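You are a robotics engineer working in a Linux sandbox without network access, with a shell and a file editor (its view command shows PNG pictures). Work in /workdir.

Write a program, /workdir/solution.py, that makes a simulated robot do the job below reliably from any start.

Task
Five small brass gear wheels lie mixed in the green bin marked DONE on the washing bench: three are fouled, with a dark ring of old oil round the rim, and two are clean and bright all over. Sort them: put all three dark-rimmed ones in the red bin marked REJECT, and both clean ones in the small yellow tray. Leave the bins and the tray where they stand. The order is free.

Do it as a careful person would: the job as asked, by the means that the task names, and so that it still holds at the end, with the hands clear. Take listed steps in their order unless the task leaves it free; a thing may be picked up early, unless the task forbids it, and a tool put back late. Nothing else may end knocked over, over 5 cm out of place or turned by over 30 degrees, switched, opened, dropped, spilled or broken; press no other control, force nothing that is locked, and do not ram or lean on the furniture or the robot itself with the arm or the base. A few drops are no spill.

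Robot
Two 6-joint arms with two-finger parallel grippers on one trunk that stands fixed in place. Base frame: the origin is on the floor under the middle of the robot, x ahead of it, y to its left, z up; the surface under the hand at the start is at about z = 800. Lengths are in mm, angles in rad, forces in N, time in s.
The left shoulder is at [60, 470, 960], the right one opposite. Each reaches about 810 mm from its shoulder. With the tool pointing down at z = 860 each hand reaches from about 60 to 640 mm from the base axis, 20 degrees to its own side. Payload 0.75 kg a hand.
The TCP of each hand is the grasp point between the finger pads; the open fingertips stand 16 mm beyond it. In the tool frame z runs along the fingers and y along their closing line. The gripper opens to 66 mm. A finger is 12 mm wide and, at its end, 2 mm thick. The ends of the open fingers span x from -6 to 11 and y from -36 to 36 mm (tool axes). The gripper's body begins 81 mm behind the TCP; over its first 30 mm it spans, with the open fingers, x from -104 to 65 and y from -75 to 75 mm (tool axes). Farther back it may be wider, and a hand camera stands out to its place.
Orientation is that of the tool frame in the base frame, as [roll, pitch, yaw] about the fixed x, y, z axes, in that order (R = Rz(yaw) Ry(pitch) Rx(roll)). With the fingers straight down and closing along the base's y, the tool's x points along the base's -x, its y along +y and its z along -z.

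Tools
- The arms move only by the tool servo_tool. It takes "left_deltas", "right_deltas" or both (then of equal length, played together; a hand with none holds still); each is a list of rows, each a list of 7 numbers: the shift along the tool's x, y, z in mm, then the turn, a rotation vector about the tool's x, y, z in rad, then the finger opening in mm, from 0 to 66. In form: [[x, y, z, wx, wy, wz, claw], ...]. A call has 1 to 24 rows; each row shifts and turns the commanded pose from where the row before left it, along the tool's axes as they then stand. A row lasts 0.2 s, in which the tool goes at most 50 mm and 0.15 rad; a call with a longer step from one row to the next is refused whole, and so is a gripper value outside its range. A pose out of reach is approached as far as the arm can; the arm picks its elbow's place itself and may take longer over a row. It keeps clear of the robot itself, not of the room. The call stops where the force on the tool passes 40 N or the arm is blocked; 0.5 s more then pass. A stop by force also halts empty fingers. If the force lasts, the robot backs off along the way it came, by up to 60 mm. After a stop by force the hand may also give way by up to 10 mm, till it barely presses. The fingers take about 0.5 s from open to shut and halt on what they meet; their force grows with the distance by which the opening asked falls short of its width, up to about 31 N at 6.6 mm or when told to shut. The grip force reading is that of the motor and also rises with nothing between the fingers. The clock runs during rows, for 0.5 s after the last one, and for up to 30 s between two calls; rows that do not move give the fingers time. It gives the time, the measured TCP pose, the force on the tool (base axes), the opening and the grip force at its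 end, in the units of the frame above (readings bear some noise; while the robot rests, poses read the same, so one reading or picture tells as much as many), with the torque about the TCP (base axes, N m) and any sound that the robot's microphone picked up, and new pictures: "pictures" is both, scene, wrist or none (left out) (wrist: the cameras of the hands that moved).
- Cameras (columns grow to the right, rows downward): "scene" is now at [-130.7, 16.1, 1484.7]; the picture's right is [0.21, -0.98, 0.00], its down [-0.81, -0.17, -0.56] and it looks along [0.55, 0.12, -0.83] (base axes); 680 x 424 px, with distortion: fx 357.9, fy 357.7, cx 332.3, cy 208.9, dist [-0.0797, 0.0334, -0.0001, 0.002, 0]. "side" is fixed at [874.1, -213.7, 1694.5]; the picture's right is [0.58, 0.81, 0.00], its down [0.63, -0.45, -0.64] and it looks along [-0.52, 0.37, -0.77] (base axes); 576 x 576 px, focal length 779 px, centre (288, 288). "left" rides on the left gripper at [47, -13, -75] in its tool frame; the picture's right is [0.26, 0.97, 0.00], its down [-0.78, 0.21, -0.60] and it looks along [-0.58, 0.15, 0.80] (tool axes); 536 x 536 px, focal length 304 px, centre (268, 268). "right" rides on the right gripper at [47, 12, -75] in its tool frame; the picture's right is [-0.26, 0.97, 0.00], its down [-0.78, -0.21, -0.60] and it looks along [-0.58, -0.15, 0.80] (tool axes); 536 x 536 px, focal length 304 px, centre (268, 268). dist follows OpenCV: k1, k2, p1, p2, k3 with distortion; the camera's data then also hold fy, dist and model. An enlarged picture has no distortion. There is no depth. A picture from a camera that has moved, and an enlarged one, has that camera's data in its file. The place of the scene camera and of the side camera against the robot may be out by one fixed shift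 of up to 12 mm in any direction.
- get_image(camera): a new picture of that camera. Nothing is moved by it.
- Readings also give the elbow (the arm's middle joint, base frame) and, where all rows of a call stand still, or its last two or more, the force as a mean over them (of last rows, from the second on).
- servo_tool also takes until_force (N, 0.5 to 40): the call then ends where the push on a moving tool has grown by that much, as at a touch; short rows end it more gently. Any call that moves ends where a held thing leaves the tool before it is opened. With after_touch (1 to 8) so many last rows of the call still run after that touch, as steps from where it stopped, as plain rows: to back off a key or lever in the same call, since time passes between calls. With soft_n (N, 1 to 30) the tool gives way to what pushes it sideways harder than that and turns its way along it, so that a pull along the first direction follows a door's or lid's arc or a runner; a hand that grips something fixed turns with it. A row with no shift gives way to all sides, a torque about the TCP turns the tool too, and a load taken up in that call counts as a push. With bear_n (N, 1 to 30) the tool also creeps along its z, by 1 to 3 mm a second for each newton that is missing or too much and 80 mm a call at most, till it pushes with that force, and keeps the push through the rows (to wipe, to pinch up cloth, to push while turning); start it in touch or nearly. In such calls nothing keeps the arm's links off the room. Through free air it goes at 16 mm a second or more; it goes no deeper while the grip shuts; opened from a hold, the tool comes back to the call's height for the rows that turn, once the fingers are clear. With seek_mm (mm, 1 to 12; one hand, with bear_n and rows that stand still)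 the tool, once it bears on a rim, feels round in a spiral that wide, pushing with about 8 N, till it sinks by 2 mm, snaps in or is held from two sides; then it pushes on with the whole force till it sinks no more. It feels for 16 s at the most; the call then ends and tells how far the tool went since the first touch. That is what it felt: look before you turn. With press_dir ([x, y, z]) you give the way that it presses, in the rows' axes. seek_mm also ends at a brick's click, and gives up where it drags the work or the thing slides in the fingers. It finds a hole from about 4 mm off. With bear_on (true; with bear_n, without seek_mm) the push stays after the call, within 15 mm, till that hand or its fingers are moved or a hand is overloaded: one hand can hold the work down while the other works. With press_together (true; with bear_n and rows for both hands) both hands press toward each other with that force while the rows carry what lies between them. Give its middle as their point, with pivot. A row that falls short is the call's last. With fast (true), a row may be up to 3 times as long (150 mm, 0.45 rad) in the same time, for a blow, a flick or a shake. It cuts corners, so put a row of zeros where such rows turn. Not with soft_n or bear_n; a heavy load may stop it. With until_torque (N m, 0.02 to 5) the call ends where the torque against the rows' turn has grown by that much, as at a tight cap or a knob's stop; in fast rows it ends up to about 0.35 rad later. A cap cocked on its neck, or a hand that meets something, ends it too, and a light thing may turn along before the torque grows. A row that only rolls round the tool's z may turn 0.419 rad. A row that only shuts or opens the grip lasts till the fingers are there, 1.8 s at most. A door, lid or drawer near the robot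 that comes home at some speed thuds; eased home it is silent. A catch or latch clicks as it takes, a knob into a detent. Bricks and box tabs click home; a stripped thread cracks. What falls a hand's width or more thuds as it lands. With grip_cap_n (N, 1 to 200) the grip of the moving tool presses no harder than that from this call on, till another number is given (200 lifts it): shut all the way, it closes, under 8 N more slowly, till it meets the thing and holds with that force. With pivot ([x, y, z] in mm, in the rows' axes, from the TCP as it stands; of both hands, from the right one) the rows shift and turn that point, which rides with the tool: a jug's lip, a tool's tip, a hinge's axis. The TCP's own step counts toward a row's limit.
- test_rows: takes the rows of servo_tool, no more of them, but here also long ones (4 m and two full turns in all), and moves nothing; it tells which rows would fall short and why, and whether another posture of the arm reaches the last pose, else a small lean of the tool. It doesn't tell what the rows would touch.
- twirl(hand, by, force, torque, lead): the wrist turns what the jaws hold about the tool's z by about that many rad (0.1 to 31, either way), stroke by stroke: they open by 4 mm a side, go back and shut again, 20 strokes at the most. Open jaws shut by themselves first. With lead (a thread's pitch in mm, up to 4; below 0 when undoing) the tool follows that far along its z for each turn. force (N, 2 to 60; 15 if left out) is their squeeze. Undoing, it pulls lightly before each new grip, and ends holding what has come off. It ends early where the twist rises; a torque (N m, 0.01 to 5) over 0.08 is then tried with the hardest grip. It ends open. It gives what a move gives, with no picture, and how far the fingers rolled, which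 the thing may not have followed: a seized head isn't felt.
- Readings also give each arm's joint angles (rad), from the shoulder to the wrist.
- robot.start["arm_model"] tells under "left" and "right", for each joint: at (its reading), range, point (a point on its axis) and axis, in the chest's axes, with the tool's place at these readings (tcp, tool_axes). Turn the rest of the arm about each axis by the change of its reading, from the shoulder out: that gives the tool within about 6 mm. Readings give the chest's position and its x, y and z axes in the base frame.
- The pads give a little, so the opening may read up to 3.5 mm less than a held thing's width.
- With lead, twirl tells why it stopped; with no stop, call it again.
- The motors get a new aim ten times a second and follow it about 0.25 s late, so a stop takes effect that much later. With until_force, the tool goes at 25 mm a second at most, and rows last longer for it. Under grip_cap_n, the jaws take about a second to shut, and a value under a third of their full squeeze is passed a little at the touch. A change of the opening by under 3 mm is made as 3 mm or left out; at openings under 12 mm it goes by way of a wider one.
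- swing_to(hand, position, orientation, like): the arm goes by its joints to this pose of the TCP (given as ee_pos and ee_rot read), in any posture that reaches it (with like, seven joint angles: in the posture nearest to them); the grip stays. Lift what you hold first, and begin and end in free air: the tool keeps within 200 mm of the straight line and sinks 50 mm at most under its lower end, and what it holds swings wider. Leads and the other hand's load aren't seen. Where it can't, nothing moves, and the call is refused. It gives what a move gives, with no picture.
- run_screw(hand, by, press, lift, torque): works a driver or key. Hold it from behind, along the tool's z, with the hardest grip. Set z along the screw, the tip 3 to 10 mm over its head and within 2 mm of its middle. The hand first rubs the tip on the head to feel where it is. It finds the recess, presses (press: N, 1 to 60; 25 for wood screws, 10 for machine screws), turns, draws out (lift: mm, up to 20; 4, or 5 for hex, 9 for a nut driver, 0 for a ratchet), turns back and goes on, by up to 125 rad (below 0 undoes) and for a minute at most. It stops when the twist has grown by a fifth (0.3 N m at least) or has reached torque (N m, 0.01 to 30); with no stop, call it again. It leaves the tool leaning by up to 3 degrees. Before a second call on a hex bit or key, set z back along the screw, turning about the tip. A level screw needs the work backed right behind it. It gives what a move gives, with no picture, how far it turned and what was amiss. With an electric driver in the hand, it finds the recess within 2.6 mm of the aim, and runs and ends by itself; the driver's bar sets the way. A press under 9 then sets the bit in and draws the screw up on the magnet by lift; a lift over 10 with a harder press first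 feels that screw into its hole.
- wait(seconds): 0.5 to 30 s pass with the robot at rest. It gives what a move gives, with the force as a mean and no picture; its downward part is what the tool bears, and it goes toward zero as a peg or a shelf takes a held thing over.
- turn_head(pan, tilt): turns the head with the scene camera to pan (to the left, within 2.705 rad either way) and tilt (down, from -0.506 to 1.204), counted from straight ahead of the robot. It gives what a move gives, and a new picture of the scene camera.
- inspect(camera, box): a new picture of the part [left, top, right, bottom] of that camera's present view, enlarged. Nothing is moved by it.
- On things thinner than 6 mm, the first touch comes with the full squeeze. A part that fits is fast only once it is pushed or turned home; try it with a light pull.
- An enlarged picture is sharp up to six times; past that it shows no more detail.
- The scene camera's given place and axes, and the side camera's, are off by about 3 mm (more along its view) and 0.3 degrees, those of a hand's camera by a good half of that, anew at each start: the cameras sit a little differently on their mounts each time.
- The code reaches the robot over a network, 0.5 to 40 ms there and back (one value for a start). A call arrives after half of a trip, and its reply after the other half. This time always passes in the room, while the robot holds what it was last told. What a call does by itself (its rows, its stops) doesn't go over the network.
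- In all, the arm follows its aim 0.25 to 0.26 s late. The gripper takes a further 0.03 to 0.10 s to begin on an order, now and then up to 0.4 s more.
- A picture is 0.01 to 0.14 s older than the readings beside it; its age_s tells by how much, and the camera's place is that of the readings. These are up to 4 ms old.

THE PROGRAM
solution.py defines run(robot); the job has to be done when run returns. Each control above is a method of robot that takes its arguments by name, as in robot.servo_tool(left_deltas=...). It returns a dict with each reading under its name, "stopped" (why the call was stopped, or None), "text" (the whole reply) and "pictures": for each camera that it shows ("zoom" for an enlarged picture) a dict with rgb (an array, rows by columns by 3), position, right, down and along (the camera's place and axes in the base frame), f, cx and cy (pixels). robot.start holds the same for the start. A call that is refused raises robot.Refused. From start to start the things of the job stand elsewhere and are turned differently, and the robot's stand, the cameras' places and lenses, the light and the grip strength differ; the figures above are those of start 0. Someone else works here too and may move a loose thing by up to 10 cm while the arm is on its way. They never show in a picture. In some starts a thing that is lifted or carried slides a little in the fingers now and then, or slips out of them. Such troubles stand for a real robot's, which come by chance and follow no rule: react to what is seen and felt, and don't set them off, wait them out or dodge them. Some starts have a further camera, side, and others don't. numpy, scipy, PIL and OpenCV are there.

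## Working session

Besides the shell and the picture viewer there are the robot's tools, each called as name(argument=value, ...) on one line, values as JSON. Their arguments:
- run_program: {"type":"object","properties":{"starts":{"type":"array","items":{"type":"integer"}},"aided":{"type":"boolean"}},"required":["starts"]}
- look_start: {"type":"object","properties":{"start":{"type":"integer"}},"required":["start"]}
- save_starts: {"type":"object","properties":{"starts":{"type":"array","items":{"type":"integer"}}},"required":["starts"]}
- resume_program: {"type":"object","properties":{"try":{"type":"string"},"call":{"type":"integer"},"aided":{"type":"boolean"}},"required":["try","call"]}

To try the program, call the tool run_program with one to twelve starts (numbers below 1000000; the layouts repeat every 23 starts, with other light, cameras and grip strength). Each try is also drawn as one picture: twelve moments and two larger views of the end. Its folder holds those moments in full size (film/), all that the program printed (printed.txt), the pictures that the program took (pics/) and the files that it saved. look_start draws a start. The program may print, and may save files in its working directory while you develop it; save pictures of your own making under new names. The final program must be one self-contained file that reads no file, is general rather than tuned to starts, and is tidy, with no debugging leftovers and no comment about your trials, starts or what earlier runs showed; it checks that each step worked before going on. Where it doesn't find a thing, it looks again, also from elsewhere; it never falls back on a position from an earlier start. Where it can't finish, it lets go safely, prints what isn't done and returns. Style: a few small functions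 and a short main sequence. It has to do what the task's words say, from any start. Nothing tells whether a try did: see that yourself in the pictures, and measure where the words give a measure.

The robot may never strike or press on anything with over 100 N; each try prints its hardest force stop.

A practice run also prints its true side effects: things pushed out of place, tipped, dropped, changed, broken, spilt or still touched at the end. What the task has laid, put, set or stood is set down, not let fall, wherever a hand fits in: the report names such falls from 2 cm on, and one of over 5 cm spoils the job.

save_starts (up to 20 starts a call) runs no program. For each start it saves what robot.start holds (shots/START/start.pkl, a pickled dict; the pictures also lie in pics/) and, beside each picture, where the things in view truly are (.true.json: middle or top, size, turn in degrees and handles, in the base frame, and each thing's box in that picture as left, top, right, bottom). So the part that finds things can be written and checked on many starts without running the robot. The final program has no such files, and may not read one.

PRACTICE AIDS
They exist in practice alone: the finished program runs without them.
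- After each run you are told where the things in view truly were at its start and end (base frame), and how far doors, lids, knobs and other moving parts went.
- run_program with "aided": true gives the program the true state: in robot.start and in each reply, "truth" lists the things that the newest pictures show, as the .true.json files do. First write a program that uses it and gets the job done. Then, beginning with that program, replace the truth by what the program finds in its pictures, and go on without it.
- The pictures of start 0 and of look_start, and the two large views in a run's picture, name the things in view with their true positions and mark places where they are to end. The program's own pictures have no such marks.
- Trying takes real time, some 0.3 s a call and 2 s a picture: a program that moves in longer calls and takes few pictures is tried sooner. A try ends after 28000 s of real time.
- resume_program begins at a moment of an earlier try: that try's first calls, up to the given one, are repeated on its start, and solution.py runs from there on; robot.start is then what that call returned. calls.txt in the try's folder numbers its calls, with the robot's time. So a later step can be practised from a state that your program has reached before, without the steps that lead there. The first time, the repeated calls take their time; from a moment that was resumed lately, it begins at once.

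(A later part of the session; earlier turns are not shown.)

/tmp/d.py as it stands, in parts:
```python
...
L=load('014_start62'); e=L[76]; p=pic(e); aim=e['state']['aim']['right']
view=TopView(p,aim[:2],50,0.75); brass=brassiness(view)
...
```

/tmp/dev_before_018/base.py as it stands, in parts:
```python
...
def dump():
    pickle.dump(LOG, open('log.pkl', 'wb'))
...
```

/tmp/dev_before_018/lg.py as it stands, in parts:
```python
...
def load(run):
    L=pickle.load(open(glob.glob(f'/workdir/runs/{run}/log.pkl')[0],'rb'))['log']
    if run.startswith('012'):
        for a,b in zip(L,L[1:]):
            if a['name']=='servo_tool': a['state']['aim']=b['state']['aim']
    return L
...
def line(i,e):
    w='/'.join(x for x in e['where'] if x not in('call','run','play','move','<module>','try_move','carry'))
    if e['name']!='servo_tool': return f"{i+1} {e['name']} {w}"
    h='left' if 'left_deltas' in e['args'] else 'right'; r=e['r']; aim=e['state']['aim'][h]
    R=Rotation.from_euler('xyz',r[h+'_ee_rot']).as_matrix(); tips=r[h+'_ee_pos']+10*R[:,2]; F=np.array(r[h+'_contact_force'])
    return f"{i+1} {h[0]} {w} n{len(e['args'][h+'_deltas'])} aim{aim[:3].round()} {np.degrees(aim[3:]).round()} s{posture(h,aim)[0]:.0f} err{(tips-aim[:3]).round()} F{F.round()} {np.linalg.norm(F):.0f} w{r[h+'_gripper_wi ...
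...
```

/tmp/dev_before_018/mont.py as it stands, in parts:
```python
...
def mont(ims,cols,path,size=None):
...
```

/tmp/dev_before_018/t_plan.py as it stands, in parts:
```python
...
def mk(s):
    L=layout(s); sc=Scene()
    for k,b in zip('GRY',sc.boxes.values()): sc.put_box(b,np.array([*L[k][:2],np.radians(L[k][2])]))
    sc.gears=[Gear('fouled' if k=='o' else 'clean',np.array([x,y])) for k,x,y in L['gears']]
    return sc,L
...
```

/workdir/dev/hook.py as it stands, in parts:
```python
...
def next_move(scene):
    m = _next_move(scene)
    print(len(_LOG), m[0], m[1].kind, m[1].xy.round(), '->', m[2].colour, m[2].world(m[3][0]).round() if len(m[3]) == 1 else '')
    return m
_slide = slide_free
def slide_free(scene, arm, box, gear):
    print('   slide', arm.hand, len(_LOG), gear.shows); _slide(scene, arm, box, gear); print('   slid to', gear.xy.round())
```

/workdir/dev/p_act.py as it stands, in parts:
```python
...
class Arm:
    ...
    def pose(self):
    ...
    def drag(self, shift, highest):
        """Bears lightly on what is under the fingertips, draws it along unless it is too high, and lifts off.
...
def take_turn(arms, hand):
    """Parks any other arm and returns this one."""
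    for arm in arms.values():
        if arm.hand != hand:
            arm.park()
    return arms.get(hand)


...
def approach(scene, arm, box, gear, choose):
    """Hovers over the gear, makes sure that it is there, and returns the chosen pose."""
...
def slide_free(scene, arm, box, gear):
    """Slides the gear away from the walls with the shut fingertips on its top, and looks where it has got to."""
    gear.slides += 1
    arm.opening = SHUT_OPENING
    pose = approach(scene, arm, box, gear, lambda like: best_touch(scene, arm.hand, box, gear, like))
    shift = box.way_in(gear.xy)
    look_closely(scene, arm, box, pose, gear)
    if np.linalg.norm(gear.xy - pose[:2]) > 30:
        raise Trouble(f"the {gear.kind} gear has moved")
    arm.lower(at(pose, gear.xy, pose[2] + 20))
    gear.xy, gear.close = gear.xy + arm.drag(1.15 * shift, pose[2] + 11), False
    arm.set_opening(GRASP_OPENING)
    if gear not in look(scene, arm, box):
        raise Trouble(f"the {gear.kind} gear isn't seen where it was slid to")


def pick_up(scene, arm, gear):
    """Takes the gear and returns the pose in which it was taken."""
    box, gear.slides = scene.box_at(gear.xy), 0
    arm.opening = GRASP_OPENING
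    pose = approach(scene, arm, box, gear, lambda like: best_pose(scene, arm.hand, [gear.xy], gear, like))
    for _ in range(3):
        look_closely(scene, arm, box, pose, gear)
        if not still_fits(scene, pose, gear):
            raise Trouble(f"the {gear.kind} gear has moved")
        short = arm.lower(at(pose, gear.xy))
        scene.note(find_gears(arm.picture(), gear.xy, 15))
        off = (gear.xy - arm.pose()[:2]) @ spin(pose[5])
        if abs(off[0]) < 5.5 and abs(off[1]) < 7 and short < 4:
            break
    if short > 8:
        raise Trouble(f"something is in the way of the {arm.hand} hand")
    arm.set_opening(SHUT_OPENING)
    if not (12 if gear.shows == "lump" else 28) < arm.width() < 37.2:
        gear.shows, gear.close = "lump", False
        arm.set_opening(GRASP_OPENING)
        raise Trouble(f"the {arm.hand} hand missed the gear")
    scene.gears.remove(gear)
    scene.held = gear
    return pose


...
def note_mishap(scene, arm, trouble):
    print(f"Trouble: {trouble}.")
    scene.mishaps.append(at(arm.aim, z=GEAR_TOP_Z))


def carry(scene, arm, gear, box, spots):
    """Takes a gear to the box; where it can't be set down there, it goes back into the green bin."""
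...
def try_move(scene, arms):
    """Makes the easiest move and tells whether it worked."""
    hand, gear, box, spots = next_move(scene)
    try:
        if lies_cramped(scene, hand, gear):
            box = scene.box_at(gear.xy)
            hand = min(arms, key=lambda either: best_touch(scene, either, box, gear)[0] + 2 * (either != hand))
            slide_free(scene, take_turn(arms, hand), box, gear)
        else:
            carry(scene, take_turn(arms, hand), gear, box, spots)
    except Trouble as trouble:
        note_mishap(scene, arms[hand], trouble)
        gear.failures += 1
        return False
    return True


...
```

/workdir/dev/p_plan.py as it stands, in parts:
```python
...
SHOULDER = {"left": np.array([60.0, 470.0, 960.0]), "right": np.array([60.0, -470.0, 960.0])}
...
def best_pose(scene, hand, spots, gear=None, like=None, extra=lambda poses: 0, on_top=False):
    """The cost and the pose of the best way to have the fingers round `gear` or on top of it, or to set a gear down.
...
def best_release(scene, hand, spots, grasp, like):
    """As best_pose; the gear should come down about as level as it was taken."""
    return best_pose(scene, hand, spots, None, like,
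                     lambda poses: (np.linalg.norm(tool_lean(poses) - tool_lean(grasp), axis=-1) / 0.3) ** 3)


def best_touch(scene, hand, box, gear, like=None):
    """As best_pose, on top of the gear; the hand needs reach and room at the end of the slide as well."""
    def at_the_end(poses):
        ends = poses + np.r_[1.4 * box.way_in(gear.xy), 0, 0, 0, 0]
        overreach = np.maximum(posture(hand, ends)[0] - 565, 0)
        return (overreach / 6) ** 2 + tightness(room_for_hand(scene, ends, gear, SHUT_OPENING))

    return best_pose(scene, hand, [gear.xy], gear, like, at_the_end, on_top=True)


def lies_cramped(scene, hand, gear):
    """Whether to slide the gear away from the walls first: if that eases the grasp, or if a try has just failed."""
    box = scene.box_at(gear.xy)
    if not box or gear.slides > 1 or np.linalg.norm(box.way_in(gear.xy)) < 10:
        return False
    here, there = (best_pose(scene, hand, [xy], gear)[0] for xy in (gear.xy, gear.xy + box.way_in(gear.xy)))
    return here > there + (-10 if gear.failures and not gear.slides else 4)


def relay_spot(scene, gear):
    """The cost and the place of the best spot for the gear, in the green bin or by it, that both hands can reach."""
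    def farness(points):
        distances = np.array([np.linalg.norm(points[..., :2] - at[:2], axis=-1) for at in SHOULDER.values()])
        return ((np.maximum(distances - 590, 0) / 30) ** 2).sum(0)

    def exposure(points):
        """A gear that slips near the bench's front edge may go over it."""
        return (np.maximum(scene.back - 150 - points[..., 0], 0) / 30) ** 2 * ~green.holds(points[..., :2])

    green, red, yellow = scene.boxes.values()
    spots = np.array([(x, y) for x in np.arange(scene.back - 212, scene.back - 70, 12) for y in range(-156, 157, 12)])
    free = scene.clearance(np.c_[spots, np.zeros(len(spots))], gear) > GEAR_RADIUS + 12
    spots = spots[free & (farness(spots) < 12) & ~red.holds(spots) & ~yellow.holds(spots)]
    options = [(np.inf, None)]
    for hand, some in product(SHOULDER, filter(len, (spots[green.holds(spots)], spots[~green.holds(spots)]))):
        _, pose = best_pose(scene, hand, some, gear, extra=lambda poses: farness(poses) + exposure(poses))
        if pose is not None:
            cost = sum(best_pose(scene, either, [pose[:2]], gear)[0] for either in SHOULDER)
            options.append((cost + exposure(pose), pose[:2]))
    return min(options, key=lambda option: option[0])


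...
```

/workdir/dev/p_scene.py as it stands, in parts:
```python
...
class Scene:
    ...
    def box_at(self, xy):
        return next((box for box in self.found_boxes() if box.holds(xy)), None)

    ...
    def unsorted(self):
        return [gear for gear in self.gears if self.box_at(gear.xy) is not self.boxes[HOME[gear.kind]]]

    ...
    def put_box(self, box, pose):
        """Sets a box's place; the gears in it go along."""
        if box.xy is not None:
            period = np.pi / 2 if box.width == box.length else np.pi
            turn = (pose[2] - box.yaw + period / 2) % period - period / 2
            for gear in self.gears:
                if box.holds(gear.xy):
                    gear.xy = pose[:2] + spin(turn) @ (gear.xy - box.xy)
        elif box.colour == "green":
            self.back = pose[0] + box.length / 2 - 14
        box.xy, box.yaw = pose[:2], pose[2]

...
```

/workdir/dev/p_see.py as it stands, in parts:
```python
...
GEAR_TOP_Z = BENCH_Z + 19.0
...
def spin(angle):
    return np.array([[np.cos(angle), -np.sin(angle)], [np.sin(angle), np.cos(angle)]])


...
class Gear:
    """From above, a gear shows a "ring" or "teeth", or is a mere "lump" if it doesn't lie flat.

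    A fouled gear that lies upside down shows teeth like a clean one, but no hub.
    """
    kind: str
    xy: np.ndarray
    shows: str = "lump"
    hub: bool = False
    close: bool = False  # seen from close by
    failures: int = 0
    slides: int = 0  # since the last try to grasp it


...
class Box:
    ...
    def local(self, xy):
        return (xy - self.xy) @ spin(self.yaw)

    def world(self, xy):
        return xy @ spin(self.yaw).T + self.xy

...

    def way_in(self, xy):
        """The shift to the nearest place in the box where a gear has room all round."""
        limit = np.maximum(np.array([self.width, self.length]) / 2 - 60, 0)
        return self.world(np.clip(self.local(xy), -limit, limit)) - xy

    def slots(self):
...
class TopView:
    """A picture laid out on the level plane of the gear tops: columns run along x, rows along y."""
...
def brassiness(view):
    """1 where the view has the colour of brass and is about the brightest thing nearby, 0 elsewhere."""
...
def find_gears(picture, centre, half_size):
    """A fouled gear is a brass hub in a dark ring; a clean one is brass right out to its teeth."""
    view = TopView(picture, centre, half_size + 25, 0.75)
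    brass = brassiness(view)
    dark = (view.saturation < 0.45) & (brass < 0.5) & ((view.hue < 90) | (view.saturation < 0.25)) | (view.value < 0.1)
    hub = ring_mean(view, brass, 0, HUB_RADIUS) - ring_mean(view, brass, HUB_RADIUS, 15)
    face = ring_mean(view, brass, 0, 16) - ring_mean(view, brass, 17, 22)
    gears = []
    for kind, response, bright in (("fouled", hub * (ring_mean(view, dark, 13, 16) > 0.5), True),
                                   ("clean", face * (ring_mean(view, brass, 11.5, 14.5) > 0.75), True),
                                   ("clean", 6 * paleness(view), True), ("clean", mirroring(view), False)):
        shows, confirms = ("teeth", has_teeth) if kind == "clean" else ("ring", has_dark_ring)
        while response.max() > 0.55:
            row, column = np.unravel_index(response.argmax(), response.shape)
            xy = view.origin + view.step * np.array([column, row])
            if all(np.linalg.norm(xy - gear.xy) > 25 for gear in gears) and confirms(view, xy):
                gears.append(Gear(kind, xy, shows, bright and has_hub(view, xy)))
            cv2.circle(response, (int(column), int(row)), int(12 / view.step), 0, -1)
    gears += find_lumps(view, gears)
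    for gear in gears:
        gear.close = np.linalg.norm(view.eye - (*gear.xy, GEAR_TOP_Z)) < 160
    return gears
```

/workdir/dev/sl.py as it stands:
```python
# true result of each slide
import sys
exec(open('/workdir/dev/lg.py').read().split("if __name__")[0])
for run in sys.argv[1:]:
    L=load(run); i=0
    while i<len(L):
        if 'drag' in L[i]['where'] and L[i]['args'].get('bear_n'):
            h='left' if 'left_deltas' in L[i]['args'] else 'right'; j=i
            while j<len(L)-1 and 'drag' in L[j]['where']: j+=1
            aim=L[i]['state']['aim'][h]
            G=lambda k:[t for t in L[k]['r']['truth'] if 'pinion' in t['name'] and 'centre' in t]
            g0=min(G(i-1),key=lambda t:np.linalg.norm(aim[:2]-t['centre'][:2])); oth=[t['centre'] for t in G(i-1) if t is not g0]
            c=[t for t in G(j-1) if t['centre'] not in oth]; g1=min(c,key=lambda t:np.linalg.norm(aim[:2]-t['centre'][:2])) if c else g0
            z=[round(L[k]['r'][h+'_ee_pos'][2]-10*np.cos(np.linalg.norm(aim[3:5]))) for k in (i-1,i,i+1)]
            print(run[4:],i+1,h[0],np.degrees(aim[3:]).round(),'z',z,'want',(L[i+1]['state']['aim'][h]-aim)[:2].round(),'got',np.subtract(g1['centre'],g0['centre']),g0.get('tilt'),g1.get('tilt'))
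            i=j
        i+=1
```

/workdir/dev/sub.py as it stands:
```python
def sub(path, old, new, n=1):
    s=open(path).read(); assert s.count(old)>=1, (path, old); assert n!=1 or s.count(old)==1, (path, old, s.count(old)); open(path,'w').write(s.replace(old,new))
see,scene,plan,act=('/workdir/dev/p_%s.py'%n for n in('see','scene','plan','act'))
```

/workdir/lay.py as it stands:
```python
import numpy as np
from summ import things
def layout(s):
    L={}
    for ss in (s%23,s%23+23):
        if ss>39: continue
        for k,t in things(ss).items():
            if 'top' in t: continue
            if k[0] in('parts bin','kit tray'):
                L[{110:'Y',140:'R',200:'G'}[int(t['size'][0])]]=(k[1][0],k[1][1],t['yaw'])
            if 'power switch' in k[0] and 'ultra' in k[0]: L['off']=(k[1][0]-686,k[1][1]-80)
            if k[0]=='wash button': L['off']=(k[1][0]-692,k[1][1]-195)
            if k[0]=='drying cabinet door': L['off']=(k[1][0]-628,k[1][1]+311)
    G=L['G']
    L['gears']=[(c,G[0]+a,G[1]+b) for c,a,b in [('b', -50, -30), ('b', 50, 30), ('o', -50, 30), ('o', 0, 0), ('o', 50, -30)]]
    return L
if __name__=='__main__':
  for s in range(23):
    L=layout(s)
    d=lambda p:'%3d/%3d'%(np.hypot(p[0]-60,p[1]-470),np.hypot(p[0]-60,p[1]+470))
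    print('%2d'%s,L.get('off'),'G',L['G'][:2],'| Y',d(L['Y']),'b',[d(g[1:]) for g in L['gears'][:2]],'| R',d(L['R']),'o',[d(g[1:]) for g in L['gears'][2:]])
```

View /workdir/pics/a.png

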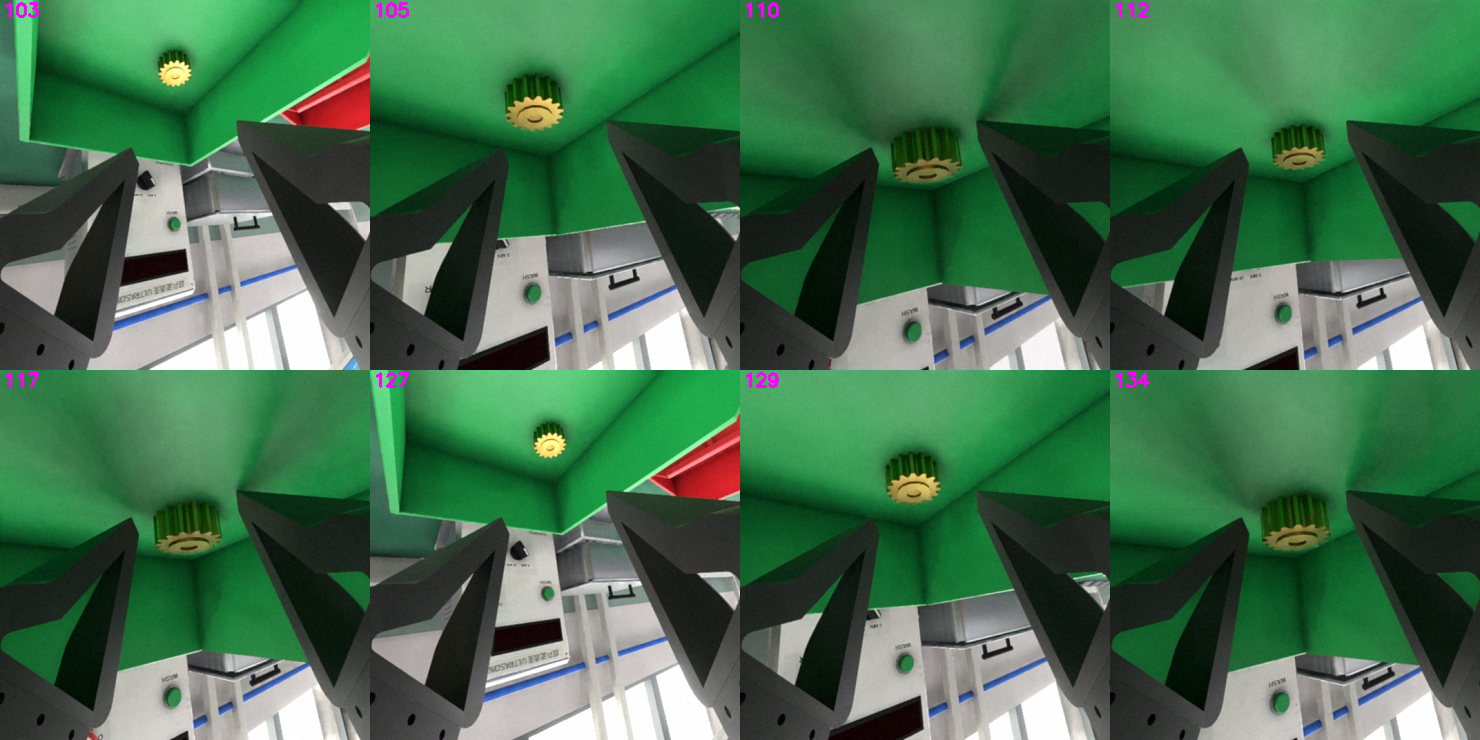

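```bash
cd /workdir; cp -r dev /tmp/dev_v3; python3 - <<'E'
exec(open('/workdir/dev/sub.py').read())
sub(see,'''    close: bool = False  # seen from close by
''','''    close: int = 0  # seen from close by: that place counts until so many more tries have failed
''')
sub(see,'''    def way_in(self, xy):
        """The shift to the nearest place in the box where a gear has room all round."""
        limit = np.maximum(np.array([self.width, self.length]) / 2 - 60, 0)
        return self.world(np.clip(self.local(xy), -limit, limit)) - xy
''','''    def way_in(self, xy, nearer):
        """The shift to a place in the box with room all round for a gear, up to that much `nearer` the robot."""
        limit = np.maximum(np.array([self.width, self.length]) / 2 - 60, 0)
        return self.world(np.clip(self.local(xy - (nearer, 0)), -limit, limit)) - xy
''')
sub(see,'''        gear.close = np.linalg.norm(view.eye - (*gear.xy, GEAR_TOP_Z)) < 160
''','''        gear.close = 2 if np.linalg.norm(view.eye - (*gear.xy, GEAR_TOP_Z)) < 160 else 0
''')
sub(scene,'''        """Sets a box's place; the gears in it go along."""''','''        """Sets a box's place; the gears in it go along, and after a clear shift they have to be seen anew."""''')
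sub(scene,'''                    gear.xy = pose[:2] + spin(turn) @ (gear.xy - box.xy)
''','''                    xy = pose[:2] + spin(turn) @ (gear.xy - box.xy)
                    gear.xy, gear.close = xy, gear.close if np.linalg.norm(xy - gear.xy) < 8 else 0
''')
sub(plan,'''def best_touch(scene, hand, box, gear, like=None):''','''def best_touch(scene, hand, gear, shift, like=None):''')
sub(plan,'''np.r_[1.4 * box.way_in(gear.xy), 0, 0, 0, 0]''','''np.r_[1.4 * shift, 0, 0, 0, 0]''')
old=open(plan).read(); a=old.index('def lies_cramped'); b=old.index('def relay_spot')
sub(plan,old[a:b],'''def choose_slide(scene, hand, gear):
    """How much nearer the robot to bring the gear in a slide away from the walls, or None for no slide.

    A slide has to ease the grasp, unless a try has just failed.
    """
    def grasp(either, shift):
        return best_pose(scene, either, [gear.xy + shift], gear)[0] + 10 * (either != hand)

    box = scene.box_at(gear.xy)
    if not box or gear.slides > 1:
        return None
    costs = {None: grasp(hand, 0) + (10 if gear.failures and not gear.slides else -4)}
    for nearer in (0, 50):
        shift = box.way_in(gear.xy, nearer)
        if np.linalg.norm(shift) > 10:
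            costs[nearer] = min(grasp(either, shift) for either in SHOULDER) + 0.3 * nearer
    return min(costs, key=costs.get)


''')
sub(act,'''def slide_free(scene, arm, box, gear):''','''def slide_free(scene, arm, box, gear, nearer):''')
sub(act,'''    pose = approach(scene, arm, box, gear, lambda like: best_touch(scene, arm.hand, box, gear, like))
    shift = box.way_in(gear.xy)
''','''    pose = approach(scene, arm, box, gear,
                    lambda like: best_touch(scene, arm.hand, gear, box.way_in(gear.xy, nearer), like))
    shift = box.way_in(gear.xy, nearer)
''')
sub(act,'''arm.drag(1.15 * shift, pose[2] + 11), False''','''arm.drag(1.15 * shift, pose[2] + 11), 0''')
sub(act,'''gear.shows, gear.close = "lump", False''','''gear.shows, gear.close = "lump", 0''')
sub(act,'''    hand, gear, box, spots = next_move(scene)
    try:
        if lies_cramped(scene, hand, gear):
            box = scene.box_at(gear.xy)
            hand = min(arms, key=lambda either: best_touch(scene, either, box, gear)[0] + 2 * (either != hand))
            slide_free(scene, take_turn(arms, hand), box, gear)
        else:
            carry(scene, take_turn(arms, hand), gear, box, spots)
    except Trouble as trouble:
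        note_mishap(scene, arms[hand], trouble)
        gear.failures += 1
''','''    hand, gear, box, spots = next_move(scene)
    nearer = choose_slide(scene, hand, gear)
    try:
        if nearer is None:
            carry(scene, take_turn(arms, hand), gear, box, spots)
        else:
            box = scene.box_at(gear.xy)
            shift = box.way_in(gear.xy, nearer)
            hand = min(arms, key=lambda either: best_touch(scene, either, gear, shift)[0] + 2 * (either != hand))
            slide_free(scene, take_turn(arms, hand), box, gear, nearer)
    except Trouble as trouble:
        note_mishap(scene, arms[hand], trouble)
        gear.failures, gear.close = gear.failures + 1, max(gear.close - 1, 0)
''')
E
sed -i 's/^def slide_free(scene, arm, box, gear):/def slide_free(scene, arm, box, gear, nearer):/; s/print(.   slide., arm.hand, len(_LOG), gear.shows); _slide(scene, arm, box, gear)/print("   slide", arm.hand, len(_LOG), gear.shows, nearer); _slide(scene, arm, box, gear, nearer)/' dev/hook.py; tail -3 dev/hook.py; grep -n "way_in\|lies_cramped\|\.close" dev/corner.py dev/drop.py dev/sl.py; ./build.sh; cat dev/t_plan.py | head -30; ls shots | wc -l
```

```text
_slide = slide_free
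def slide_free(scene, arm, box, gear, nearer):
    print("   slide", arm.hand, len(_LOG), gear.shows, nearer); _slide(scene, arm, box, gear, nearer); print('   slid to', gear.xy.round())
import sys,time; sys.path[:0]=['/workdir/dev','/workdir']
exec(open('dev/p_see.py').read()+open('dev/p_scene.py').read()+open('dev/p_plan.py').read())
from lay import layout
np.set_printoptions(precision=0,suppress=True)
def mk(s):
    L=layout(s); sc=Scene()
    for k,b in zip('GRY',sc.boxes.values()): sc.put_box(b,np.array([*L[k][:2],np.radians(L[k][2])]))
    sc.gears=[Gear('fouled' if k=='o' else 'clean',np.array([x,y])) for k,x,y in L['gears']]
    return sc,L
def desc(sc,L,hand,p,op,gear):
    P=placed(np.vstack([fingers(op),BODY]),p); c=sc.clearance(P,gear).min()
    lean=np.degrees(spin(-p[5])@p[3:5])
    return 'z%2.0f p%3.0f r%2.0f y%4.0f c%2.0f b%3.0f'%(p[2]-800,*lean,np.degrees(p[5]),c,sc.back-placed(BODY,p)[:,0].max())
if __name__=='__main__':
  for s in map(int,sys.argv[2:]):
    sc,L=mk(s); out=[]; t=time.time()
    for n in range(12):
        if not sc.unsorted(): break
        hand,gear,box,spots=next_move(sc)
        c1,grasp=best_pose(sc,hand,[gear.xy],gear)
        a=desc(sc,L,hand,grasp,GRASP_OPENING,gear); sc.gears.remove(gear)
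        c2,p=best_release(sc,hand,box.world(spots),grasp,None)
        b=desc(sc,L,hand,p,RELEASE_OPENING,None)
        box=sc.box_at(p[:2])
        if sys.argv[1]=='v': print(s,hand[0],gear.kind[0],gear.xy,'%.0f'%c1,a,'->',box.colour[0] if box else 'B',box.local(p[:2]) if box else p[:2],'%.0f'%c2,b)
        out.append('%s%s%s %.0f+%.0f'%(hand[0],gear.kind[0],box.colour[0].upper() if box else 'B',c1,c2))
        sc.gears.append(Gear(gear.kind,p[:2]))
    print(s,' | '.join(out),'%.0fs'%(time.time()-t))
40
```

```bash
cd /workdir; cat > dev/t_slides.py <<'E'
import sys
exec(open('/workdir/dev/t_plan.py').read().split("if __name__")[0])
s=int(sys.argv[1]); sc,L=mk(s); out=[]; t=time.time()
for n in range(14):
    if not sc.unsorted(): break
    hand,gear,box,spots=next_move(sc)
    c1,grasp=best_pose(sc,hand,[gear.xy],gear)
    nearer=choose_slide(sc,hand,gear)
    if nearer is not None:
        sh=sc.box_at(gear.xy).way_in(gear.xy,nearer); out.append('SLIDE%d(%.0f;%s)'%(nearer,c1,[round(min(best_touch(sc,h,gear,sh)[0],999)) for h in SHOULDER])); gear.xy=gear.xy+sh; gear.slides+=1; continue
    sc.gears.remove(gear)
    c2,p=best_release(sc,hand,box.world(spots),grasp,None)
    box=sc.box_at(p[:2])
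    out.append('%s%s%s %.0f+%.0f'%(hand[0],gear.kind[0],box.colour[0].upper() if box else 'B',c1,c2))
    sc.gears.append(Gear(gear.kind,p[:2]))
print(s,' | '.join(out),'%.0fs'%(time.time()-t))
E
nproc; seq 0 22 | OMP_NUM_THREADS=1 xargs -P 4 -n 1 python3 dev/t_slides.py | sort -n
```

```text
2
0 lfR 1+0 | lfR 0+1 | lfR 1+2 | lcB 0+6 | rcY 0+2 | lcB 1+3 | rcY 0+8 92s
1 rcY 1+6 | lfR 10+1 | rfR 1+12 | rfG 2+1 | lfR 8+1 | rcY 1+22 98s
2 lfR 1+0 | lfR 0+1 | lfR 1+1 | lcB 0+6 | rcY 0+20 | lcB 2+3 | rcY 0+34 116s
3 lfR 0+0 | lfR 0+1 | lfR 1+6 | lcB 0+6 | rcY 0+2 | lcB 2+9 | rcY 0+7 92s
4 rcY 1+2 | rfR 0+5 | rfR 0+9 | rcY 1+7 | rfR 1+9 51s
5 lfR 1+0 | lfR 0+1 | lfR 1+2 | lcY 0+15 | lcY 1+21 60s
6 lfR 0+0 | lfR 0+1 | lfR 1+1 | lcY 0+14 | lcB 1+2 | rcY 1+12 68s
7 rcY 1+2 | rcY 1+8 | rfR 0+11 | rfR 0+14 | rfR 1+17 52s
8 lfR 0+1 | lfR 0+1 | lfR 1+1 | lcY 0+11 | lcY 2+21 65s
9 lfR 1+0 | lfR 0+1 | lfR 1+1 | lcY 0+9 | lcY 2+20 61s
10 lfR 4+0 | lfR 5+2 | rcY 4+4 | lfR 10+3 | rcY 22+10 57s
11 lfR 1+1 | lfR 0+1 | lfR 1+2 | rcY 6+4 | lcG 1+0 | rcY 4+16 86s
12 lfR 1+0 | lfR 0+2 | lfR 1+2 | lcY 0+6 | lcY 1+13 46s
13 rcY 1+2 | lfR 10+1 | rcY 4+8 | rfG 1+1 | lfR 9+1 | rfG 11+2 | lfR 9+2 101s
14 lfR 0+1 | lfR 0+1 | lfR 1+2 | lcY 0+4 | lcY 1+13 53s
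15 rcY 1+2 | rcY 1+8 | rfR 0+10 | rfR 0+27 | rfR 1+38 85s
16 rfR 0+6 | rcY 1+7 | rfR 0+9 | rfR 1+16 | rcY 1+20 88s
17 rcY 1+4 | rfR 0+9 | rfR 1+15 | rcY 1+21 | rfR 1+17 88s
18 rcY 1+2 | rcY 2+8 | rfG 0+1 | lfR 20+2 | rfG 1+1 | lfR 21+2 | rfG 5+1 | lfR 21+3 130s
19 rfR 0+1 | rfR 0+3 | rfR 1+5 | rcY 0+8 | rcY 1+28 61s
20 lfR 1+0 | lfR 0+1 | lfR 2+4 | rcY 6+3 | lcG 4+1 | rcY 4+8 74s
21 rcY 1+4 | lfR 8+0 | rcY 1+14 | lfR 14+2 | rfG 2+1 | lfR 5+2 75s
22 lfR 0+0 | lfR 0+1 | lfR 1+2 | lcB 0+4 | rcY 0+29 | lcB 1+2 | rcY 0+69 81s
```

resume_program(try="031_start217", call=137, aided=true)

```text
start 217: the program ran to its end; ended at 573 s after 197 calls; force stops 0; side effects: none; picture: runs/032_start217/film.png
truly, at the start (base frame, mm): oily pinion middle [505.0, 11.0, 812.0], turned 90.0 degrees; inspection reject bin top [435.0, 243.0, 804.0], turned 83.0 degrees; oily pinion middle [455.0, 41.0, 812.0], turned 90.0 degrees; oily pinion middle [555.0, -19.0, 812.0], turned 90.0 degrees; brass pinion middle [455.0, -19.0, 812.0], turned 90.0 degrees; first kit tray top [475.0, -227.0, 803.0], turned 44.0 degrees; brass pinion middle [555.0, 41.0, 812.0], turned 90.0 degrees; parts bin middle [435.0, 243.0, 835.0], turned 83.0 degrees; parts bin middle [505.0, 11.0, 845.0], turned -90.0 degrees; kit tray middle [475.0, -227.0, 820.0], turned 43.0 degrees; wash button middle [742.0, 145.0, 962.0], slid to -0.0 (shut 0.0, open 4.0); ultrasonic cleaner power switch middle [736.0, 30.0, 957.0], turned to 0.0 degrees (shut 0.0, open 90.0)
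truly, at the end (base frame, mm): oily pinion middle [493.0, 234.0, 812.0], turned 83.0 degrees; inspection reject bin top [435.0, 243.0, 804.0], turned 83.0 degrees; oily pinion middle [431.0, 243.0, 812.0], turned 95.0 degrees; oily pinion middle [387.0, 243.0, 812.0], turned 119.0 degrees; brass pinion middle [470.0, -253.0, 811.0], turned 51.0 degrees; first kit tray top [471.0, -230.0, 803.0], turned 44.0 degrees; brass pinion middle [483.0, -208.0, 811.0], turned 85.0 degrees
truly, parts that move: wash button slides from 0 (shut) to 4 (open) mm: -0 at the start, -0 to -0 on the way, -0 at the end; ultrasonic cleaner power switch turns from 0 (shut) to 90 (open) degrees: 0 at the start, 0 to 0 on the way, 0 at the end; washing bench first drawer slides from 0 (shut) to 331 (open) mm: 0 at the start, 0 to 0 on the way, 0 at the end; wash time dial turns from 0 (shut) to 60 (open) degrees: 0 at the start, 0 to 0 on the way, 0 at the end; cleaner lid turns from 0 (shut) to 100 (open) degrees: -0 at the start, -0 to -0 on the way, -0 at the end; drying cabinet door turns from 0 (shut) to 110 (open) degrees: 0 at the start, 0 to 0 on the way, 0 at the end; drying heat dial turns from 0 (shut) to 120 (open) degrees: 0 at the start, 0 to 0 on the way, 0 at the end
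7 left clean [548.  58.] -> green [441.  12.]
   slide left 7 teeth 50
   slid to [496.  50.]
22 right clean [496.  50.] -> yellow 
Trouble: the right hand missed the gear.
40 right clean [507.  62.] -> yellow 
   slide right 40 teeth 0
   slid to [511.  32.]
55 right clean [511.  32.] -> yellow 
Trouble: the right hand missed the gear.
72 right clean [522.  37.] -> yellow 
   slide right 72 teeth 50
   slid to [474.  37.]
89 right clean [474.  37.] -> yellow 
   STOP call 99 stopped in row 2 (right hand): the held thing left the tool; the commanded pose is now the measured one
Trouble: the right hand missed the gear.
106 right clean [472.  54.] -> yellow 
   slide right 106 teeth 0
   slid to [473.  54.]
119 right clean [473.  54.] -> yellow 
   STOP call 131 stopped in row 1 (right hand): the held thing left the tool; the commanded pose is now the measured one
Trouble: the gear slipped out of the right hand.
137 right clean [416.  38.] -> yellow 
   slide right 137 teeth 0
   slid to [417.  40.]
150 right clean [417.  40.] -> yellow 
   slide right 150 teeth 0
   slid to [437.  50.]
167 right clean [437.  50.] -> yellow 
Done: 3 of 3 fouled gears are in the red box.
Done: 2 of 2 clean gears are in the yellow box.
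```

```bash
cd /workdir; cat dev/corner.py; cat dev/sl.py
```

```text
# ---- practice experiment: push gears into the corners first, then do the job
_job = _run
def _run(robot):
    scene = Scene()
    arms = {hand: Arm(robot, hand, scene) for hand in SHOULDER}
    take_stock(robot, scene, arms)
    green = scene.boxes['green']
    rng = np.random.default_rng(int(abs(green.xy.sum() * 1000)))
    last = [dict(centre=[*green.xy, 0], yaw=np.degrees(green.yaw))]
    def truth(arm):
        T = arm.robot.turn_head(pan=0, tilt=0.8)['truth'] + arm.robot.get_image(camera=arm.hand)['truth']
        last.extend(t for t in T if t['name'] == 'parts bin' and t['size'][0] > 190 and np.linalg.norm(np.array(t['centre'][:2]) - green.xy) < 150); b = last[-1]
        return [np.array(t['centre'][:2]) for t in T if 'pinion' in t['name']], np.array(b['centre'][:2]), b['yaw']
    done = []
    places = [(-1, -1), (1, -1), (-1, 1), (1, 1), (rng.choice([-1, 1]), rng.uniform(-.4, .4))]
    for k in rng.permutation(5)[:3]:
        local = np.array(places[k]) * (np.array([78.5, 108.5]) - rng.uniform(0, 5, 2))
        target = green.world(local)
        gear = min((g for g in scene.gears if g not in done and green.holds(g.xy)), key=lambda g: np.linalg.norm(g.xy - target))
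        done.append(gear)
        cost, pose, hand = min(((*best_pose(scene, h, [target], gear, on_top=True), h) for h in SHOULDER), key=lambda o: o[0])
        if cost > 60 or posture(hand, at(pose, gear.xy))[0] > 588: continue
        arm = take_turn(arms, hand); arm.opening = SHUT_OPENING
        try:
            arm.travel(at(pose, gear.xy)); look(scene, arm, green)
            if not look_closely(scene, arm, green, pose, gear): arm.rise(); continue
            arm.lower(at(pose, gear.xy - 10 * tool_lean(pose), GEAR_TOP_Z + 12))
            G, c, yaw = truth(arm); true = min(G, key=lambda p: np.linalg.norm(p - gear.xy))
            goal = c + spin(np.radians(yaw) + np.round((green.yaw - np.radians(yaw)) / np.pi) * np.pi) @ local
            arm.play([arm.aim] * 7, bear_n=4)
            for _ in range(6):
                shift = goal - true
                if np.linalg.norm(shift) < 3 or arm.reading['stopped'] or arm.pose()[2] < 818: break
                start = arm.pose()[:2]; shift *= min(1, 40 / np.linalg.norm(shift))
                arm.play([arm.aim + np.r_[s * shift * 0.9, 0, 0, 0, 0] for s in np.linspace(0.1, 1, 12)], bear_n=4)
                G, c, yaw = truth(arm); true = min(G, key=lambda p: np.linalg.norm(p - true - arm.pose()[:2] + start))
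            lean = tool_lean(arm.aim)
            arm.move(arm.aim + np.r_[lean * 25, 30, 0, 0, 0], 15.0); arm.rise()
            axes = tool_axes(arm.aim)
            arm.reading = robot.swing_to(hand=hand, position=(tips(arm.aim) - TCP_TO_TIPS * axes[:, 2]).tolist(), orientation=Rotation.from_matrix(axes).as_euler("xyz").tolist(), like=list(arm.reading[f"{hand}_joint angles"]))
            gear.xy = target; arm.set_opening(66)
            G, c, yaw = truth(arm); true = min(G, key=lambda p: np.linalg.norm(p - goal))
            print('   SET', gear.kind, 'gaps', (np.array([78.5, 108.5]) - np.abs((true - c) @ spin(np.radians(yaw)))).round(), local.round())
        except (Trouble, robot.Refused, StopIteration) as e:
            print('   setup', repr(e)); arm.rise()
    take_turn(arms, None)
    print('   SETUP DONE', len(_LOG), truth(arms['left'])[1:])
    robot.start = {**robot.start, **{k: v for k, v in robot.wait(seconds=0.5).items() if k != 'pictures'}}
    init = Arm.__init__
    def parked(s, *a): init(s, *a); s.aim = arms[s.hand].aim.copy()
    Arm.__init__ = parked
    _job(robot)
# true result of each slide
import sys
exec(open('/workdir/dev/lg.py').read().split("if __name__")[0])
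for run in sys.argv[1:]:
    L=load(run); i=0
    while i<len(L):
        if 'drag' in L[i]['where'] and L[i]['args'].get('bear_n'):
            h='left' if 'left_deltas' in L[i]['args'] else 'right'; j=i
            while j<len(L)-1 and 'drag' in L[j]['where']: j+=1
            aim=L[i]['state']['aim'][h]
            G=lambda k:[t for t in L[k]['r']['truth'] if 'pinion' in t['name'] and 'centre' in t]
            g0=min(G(i-1),key=lambda t:np.linalg.norm(aim[:2]-t['centre'][:2])); oth=[t['centre'] for t in G(i-1) if t is not g0]
            c=[t for t in G(j-1) if t['centre'] not in oth]; g1=min(c,key=lambda t:np.linalg.norm(aim[:2]-t['centre'][:2])) if c else g0
            z=[round(L[k]['r'][h+'_ee_pos'][2]-10*np.cos(np.linalg.norm(aim[3:5]))) for k in (i-1,i,i+1)]
            print(run[4:],i+1,h[0],np.degrees(aim[3:]).round(),'z',z,'want',(L[i+1]['state']['aim'][h]-aim)[:2].round(),'got',np.subtract(g1['centre'],g0['centre']),g0.get('tilt'),g1.get('tilt'))
            i=j
        i+=1
```

```bash
cd /workdir; head -c 1800 dev/est.py; echo ......; head -c 1500 dev/miss2.py; echo ......; ls runs/*/log.pkl | wc -l; ls runs/*/log.pkl | cut -d/ -f2 | cut -c1-3 | uniq -c | tr '\n' ' '; python3 dev/sl.py 032_start217; df -h /workdir | tail -1
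```

```text
# box estimates at each set-down against what would have been right for the fingertips
import sys
exec(open('/workdir/dev/lg.py').read().split("if __name__")[0])
rows=[]
for run in sorted(glob.glob('/workdir/runs/01*')):
    run=run.split('/')[-1]; L=load(run); true={}; cur={}
    for i,e in enumerate(L[:-1]):
        for t in e['r'].get('truth',[]):
            if t['name'] in('parts bin','kit tray') and 'centre' in t:
                k={200:'green',140:'red',110:'yellow'}.get(int(round(t['size'][0],-1)),'?'); true[k]=np.array([*t['centre'][:2],t.get('yaw',0)])
        w='/'.join(e['where']); nb=L[i+1]['state']['boxes']
        if 'put_down' in w and 'scene_picture' in w: cur={'scene':nb,'true':dict(true),'i':i}
        elif 'put_down/hover/look/look_at_box' in w: cur['hover']=nb; cur['ih']=i
        elif 'put_down/look/look_at_box' in w and 'low' not in cur and 'hover' in cur: cur['low']=nb; cur['il']=i
        elif 'put_down/set_opening' in w and 'low' in cur:
            h='left' if 'left_deltas' in e['args'] else 'right'; r=L[i-1]['r']
            R=Rotation.from_euler('xyz',r[h+'_ee_rot']).as_matrix(); tip=(r[h+'_ee_pos']+10*R[:,2])[:2]
            # the gear's true place when next reported
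            g=None
            for e2 in L[i:i+4]:
                gs=[np.array(t['centre'][:2]) for t in e2['r'].get('truth',[]) if 'pinion' in t['name'] and 'centre' in t]
                if gs:
                    g=min(gs,key=lambda q:np.linalg.norm(q-tip)); break
            col=min(('red','yellow'),key=lambda k:np.linalg.norm(true[k][:2]-tip))
            if g is not None:
                out=[]
                for k in('scene','hover','low'):
                    b=np.array(cur[k][col]); t=cur['true'][col]
                    dy=np.radians((np.degrees(b[2])-t[2]+45)%90-45......
import sys
exec(open('/workdir/dev/lg.py').read().split("if __name__")[0])
rows=[]
for run in sorted(glob.glob('/workdir/runs/'+sys.argv[1])):
    run=run.split('/')[-1]
    try: L=load(run)
    except Exception as ex: continue
    for i,e in enumerate(L):
        if 'pick_up' in e['where'] and 'set_opening' in e['where']:
            h='left' if 'left_deltas' in e['args'] else 'right'
            if e['args'][h+'_deltas'][0][6]>10: continue
            w=e['r'][h+'_gripper_width']; r=L[i-2]['r']; R=Rotation.from_euler('xyz',r[h+'_ee_rot']).as_matrix(); tip=r[h+'_ee_pos']+10*R[:,2]
            T=[t for t in L[i-1]['r'].get('truth',[]) if 'pinion' in t['name'] and 'centre' in t] or [t for t in r.get('truth',[]) if 'pinion' in t['name'] and 'centre' in t]
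            if not T or not L[i-1]['r']['pictures']: continue
            t=min(T,key=lambda t:np.linalg.norm(t['centre']-tip))
            pitch=np.degrees(np.arcsin(R[2,0]))
            p=pic(L[i-1])
            seen=[g for g in find_gears(p,tip[:2],25) if np.linalg.norm(g.xy-tip[:2])<30]
            d=np.array(t['centre'])-tip
            fw=-R[:2,0]/np.linalg.norm(R[:2,0]); sd=np.array([-fw[1],fw[0]])
            s=' '.join(f"{g.shows}({(g.xy-tip[:2])@fw:.0f},{(g.xy-tip[:2])@sd:.0f})" for g in seen)
            rows.append((pitch,f"{run[:3]}_{run[9:]}:{i+1} {h[0]} pitch {pitch:.0f} w {w} {t['name'][:4]} tilt {t.get('tilt')} true fw {d[:2]@fw:.0f} side {d[:2]@sd:.0f} dz {d[2]:.0f} seen {s}"))
rows.sort()
print(len(rows), np......
114
      1 003       4 004       1 007       4 008       8 009      12 010       8 011       8 012       6 013      12 014       3 016       3 017       4 018       6 019       1 021       1 022       1 023       1 024       1 025       3 026       3 027       1 028       5 029       4 030      12 031       1 032 start217 16 l [28.  2. 85.] z [830, 825, 822] want [-58. -14.] got [-60.  -5.   0.] 0 0
start217 49 r [27. 22. 92.] z [838, 826, 825] want [  0. -22.] got [  5. -18.   0.] 0 0
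start217 83 r [22. 25. 92.] z [826, 826, 826] want [-58.  -8.] got [-48.  -2.   0.] 0 0
start217 113 r [27. 17. -1.] z [850, 827, 826] want [  0. -28.] got [  7. -23.   0.] 0 0
start217 144 r [ 7. 19. 96.] z [847, 827, 827] want [ 14. -13.] got [12.  1.  0.] 180 180
start217 161 r [ 8. 18. 96.] z [829, 825, 825] want [ 14. -13.] got [10.  1.  0.] 180 180
/dev/vda        252G   12G   70G  15% /
```

```bash
cd /workdir; cat > dev/grasps.py <<'E'
# every grasp: the pictures on the way down, and how it went
import sys
exec(open('/workdir/dev/lg.py').read().split("if __name__")[0])
out=[]
for run in sorted(glob.glob('/workdir/runs/0[123]*/log.pkl')):
    run=run.split('/')[-2]
    if run<'013': continue
    try: L=load(run)
    except Exception as ex: continue
    for i,e in enumerate(L):
        if 'pick_up' in e['where'] and 'set_opening' in e['where']:
            h='left' if 'left_deltas' in e['args'] else 'right'
            if e['args'][h+'_deltas'][0][6]>10 or not L[i-1]['r']['pictures']: continue
            j=i-2
            while j>0 and not L[j]['r']['pictures']: j-=1
            if 'look_closely' not in L[j]['where'] and 'pick_up' not in L[j]['where']: continue
            def rd(k):
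                r=L[k]['r']; return np.array(r[h+'_ee_pos']),Rotation.from_euler('xyz',r[h+'_ee_rot']).as_matrix()
            k=i+1; slip=None
            while k<len(L) and not('set_opening' in L[k]['where']):
                if 'left the tool' in (L[k]['r'].get('stopped') or ''): slip=k-i; break
                k+=1
            nxt=next((L[k] for k in range(i+1,min(i+12,len(L))) if L[k]['r']['pictures'].get(h)),None)
            T=[t for t in L[i-1]['r'].get('truth',[]) if 'pinion' in t['name'] and 'centre' in t]
            tip=rd(i-2)[0]+10*rd(i-2)[1][:,2]
            out.append(dict(id=f'{run}:{i+1}',hand=h,w=e['r'][h+'_gripper_width'],slip=slip,low=L[i-1]['r']['pictures'][h],mid=L[j]['r']['pictures'][h],rlow=rd(i-2),rmid=rd(j-1),
                 after=nxt and nxt['r']['pictures'][h], true=min(T,key=lambda t:np.linalg.norm(t['centre']-tip)) if T else None,gears=e['state']['gears']))
pickle.dump(out,open('/workdir/dev/grasps.pkl','wb')); print(len(out))
E
python3 dev/grasps.py; python3 - <<'E'
import pickle,numpy as np
G=pickle.load(open('/workdir/dev/grasps.pkl','rb'))
sl=np.array([np.degrees(np.arccos(-(g['rlow'][1]@(-47,0,85))[2]/97)) for g in G])
sl=np.array([np.degrees(np.arctan2(np.linalg.norm(s[:2]),s[2])) for s in [g['rlow'][1]@(47,0,-120) for g in G]])
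w=np.array([g['w'] for g in G]); flat=np.array([any(np.linalg.norm(xy-g['rlow'][0][:2])<25 and sh!='lump' for k,xy,sh in g['gears']) for g in G])
early=np.array([g['slip']==1 for g in G]); anys=np.array([g['slip'] is not None for g in G])
for a,b in((0,15),(15,25),(25,35),(35,42),(42,48),(48,52),(52,70)):
    m=(sl>=a)&(sl<b)&flat; print(a,b,m.sum(),'miss',(m&((w<28)|(w>37.2))).sum(),'narrow',(m&(w>=28)&(w<33)).sum(),'slip in rise',(m&early).sum(),'any slip',(m&anys).sum())
E
```

```text
455
0 15 31 miss 0 narrow 0 slip in rise 4 any slip 4
15 25 127 miss 6 narrow 0 slip in rise 11 any slip 12
25 35 103 miss 2 narrow 2 slip in rise 12 any slip 13
35 42 100 miss 5 narrow 4 slip in rise 9 any slip 10
42 48 36 miss 2 narrow 5 slip in rise 5 any slip 7
48 52 21 miss 4 narrow 1 slip in rise 0 any slip 2
52 70 28 miss 4 narrow 2 slip in rise 2 any slip 3<stdin>:3: RuntimeWarning: invalid value encountered in arccos
```

```bash
cd /workdir; cat > dev/t_size.py <<'E'
import sys
exec(open('/workdir/dev/lg.py').read().split("if __name__")[0])
G=pickle.load(open('/workdir/dev/grasps.pkl','rb'))
def P(p): p=dict(p); p['rgb']=cv2.imdecode(p['jpg'],1); return p
out=[]
for g in G:
    tip=g['rlow'][0]+10*g['rlow'][1][:,2]; d=dict(g); 
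    for k in('low','mid'):
        p=P(g[k]); d[k+'gear']=None
        for drop in (0,7,-7):
            q={**p,'position':p['position']-(0,0,drop)}
            s=[x for x in find_gears(q,tip[:2],20) if x.shows!='lump' and np.linalg.norm(x.xy-tip[:2])<30]
            if s:
                x=min(s,key=lambda x:np.linalg.norm(x.xy-tip[:2])); d[k+'gear']=(x.xy,x.shows,drop,x.hub); break
    out.append(d)
pickle.dump(out,open('/workdir/dev/grasps.pkl','wb'))
print(sum(d['lowgear'] is not None for d in out),sum(d['midgear'] is not None for d in out),len(out))
E
time python3 dev/t_size.py; cat > dev/t_size2.py <<'E'
import sys
exec(open('/workdir/dev/lg.py').read().split("if __name__")[0])
G=pickle.load(open('/workdir/dev/grasps.pkl','rb'))
def P(p,drop=0): p=dict(p); p['rgb']=cv2.imdecode(p['jpg'],1); p['position']=p['position']-(0,0,drop); return p
def slant(g): s=g['rlow'][1]@(47,0,-120); return np.degrees(np.arctan2(np.linalg.norm(s[:2]),s[2]))
E
python3 - <<'E'
exec(open('/workdir/dev/t_size2.py').read())
ims=[]
sel=[g for g in G if g['midgear'] and g['lowgear']]; sel=sorted(sel,key=slant); sel=sel[::len(sel)//16][:16]+[g for g in sel if g['w']<28][:8]
for g in sel:
  for k in('mid','low'):
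    xy,sh,drop,_=g[k+'gear']; v=TopView(P(g[k],drop),xy,30,0.5); im=(v.rgb*255).astype(np.uint8); b=(brassiness(v)>0.5).astype(np.uint8)
    cs,_=cv2.findContours(b,cv2.RETR_LIST,cv2.CHAIN_APPROX_NONE); im=im.copy(); cv2.drawContours(im,cs,-1,(255,0,255),1)
    u=(xy-v.eye[:2]); u/=np.linalg.norm(u); cv2.line(im,(60,60),tuple((60-25*u).astype(int).tolist()),(0,0,255),1)
    cv2.putText(im,'%d %s %d'%(slant(g),k[0],g['w']),(1,11),0,0.4,(255,255,255),1); ims.append(im)
mont(ims,12,'/workdir/pics/a.png')
E
```

```text
416 440 455
real	0m55.455s
user	0m51.367s
sys	0m4.009s
```

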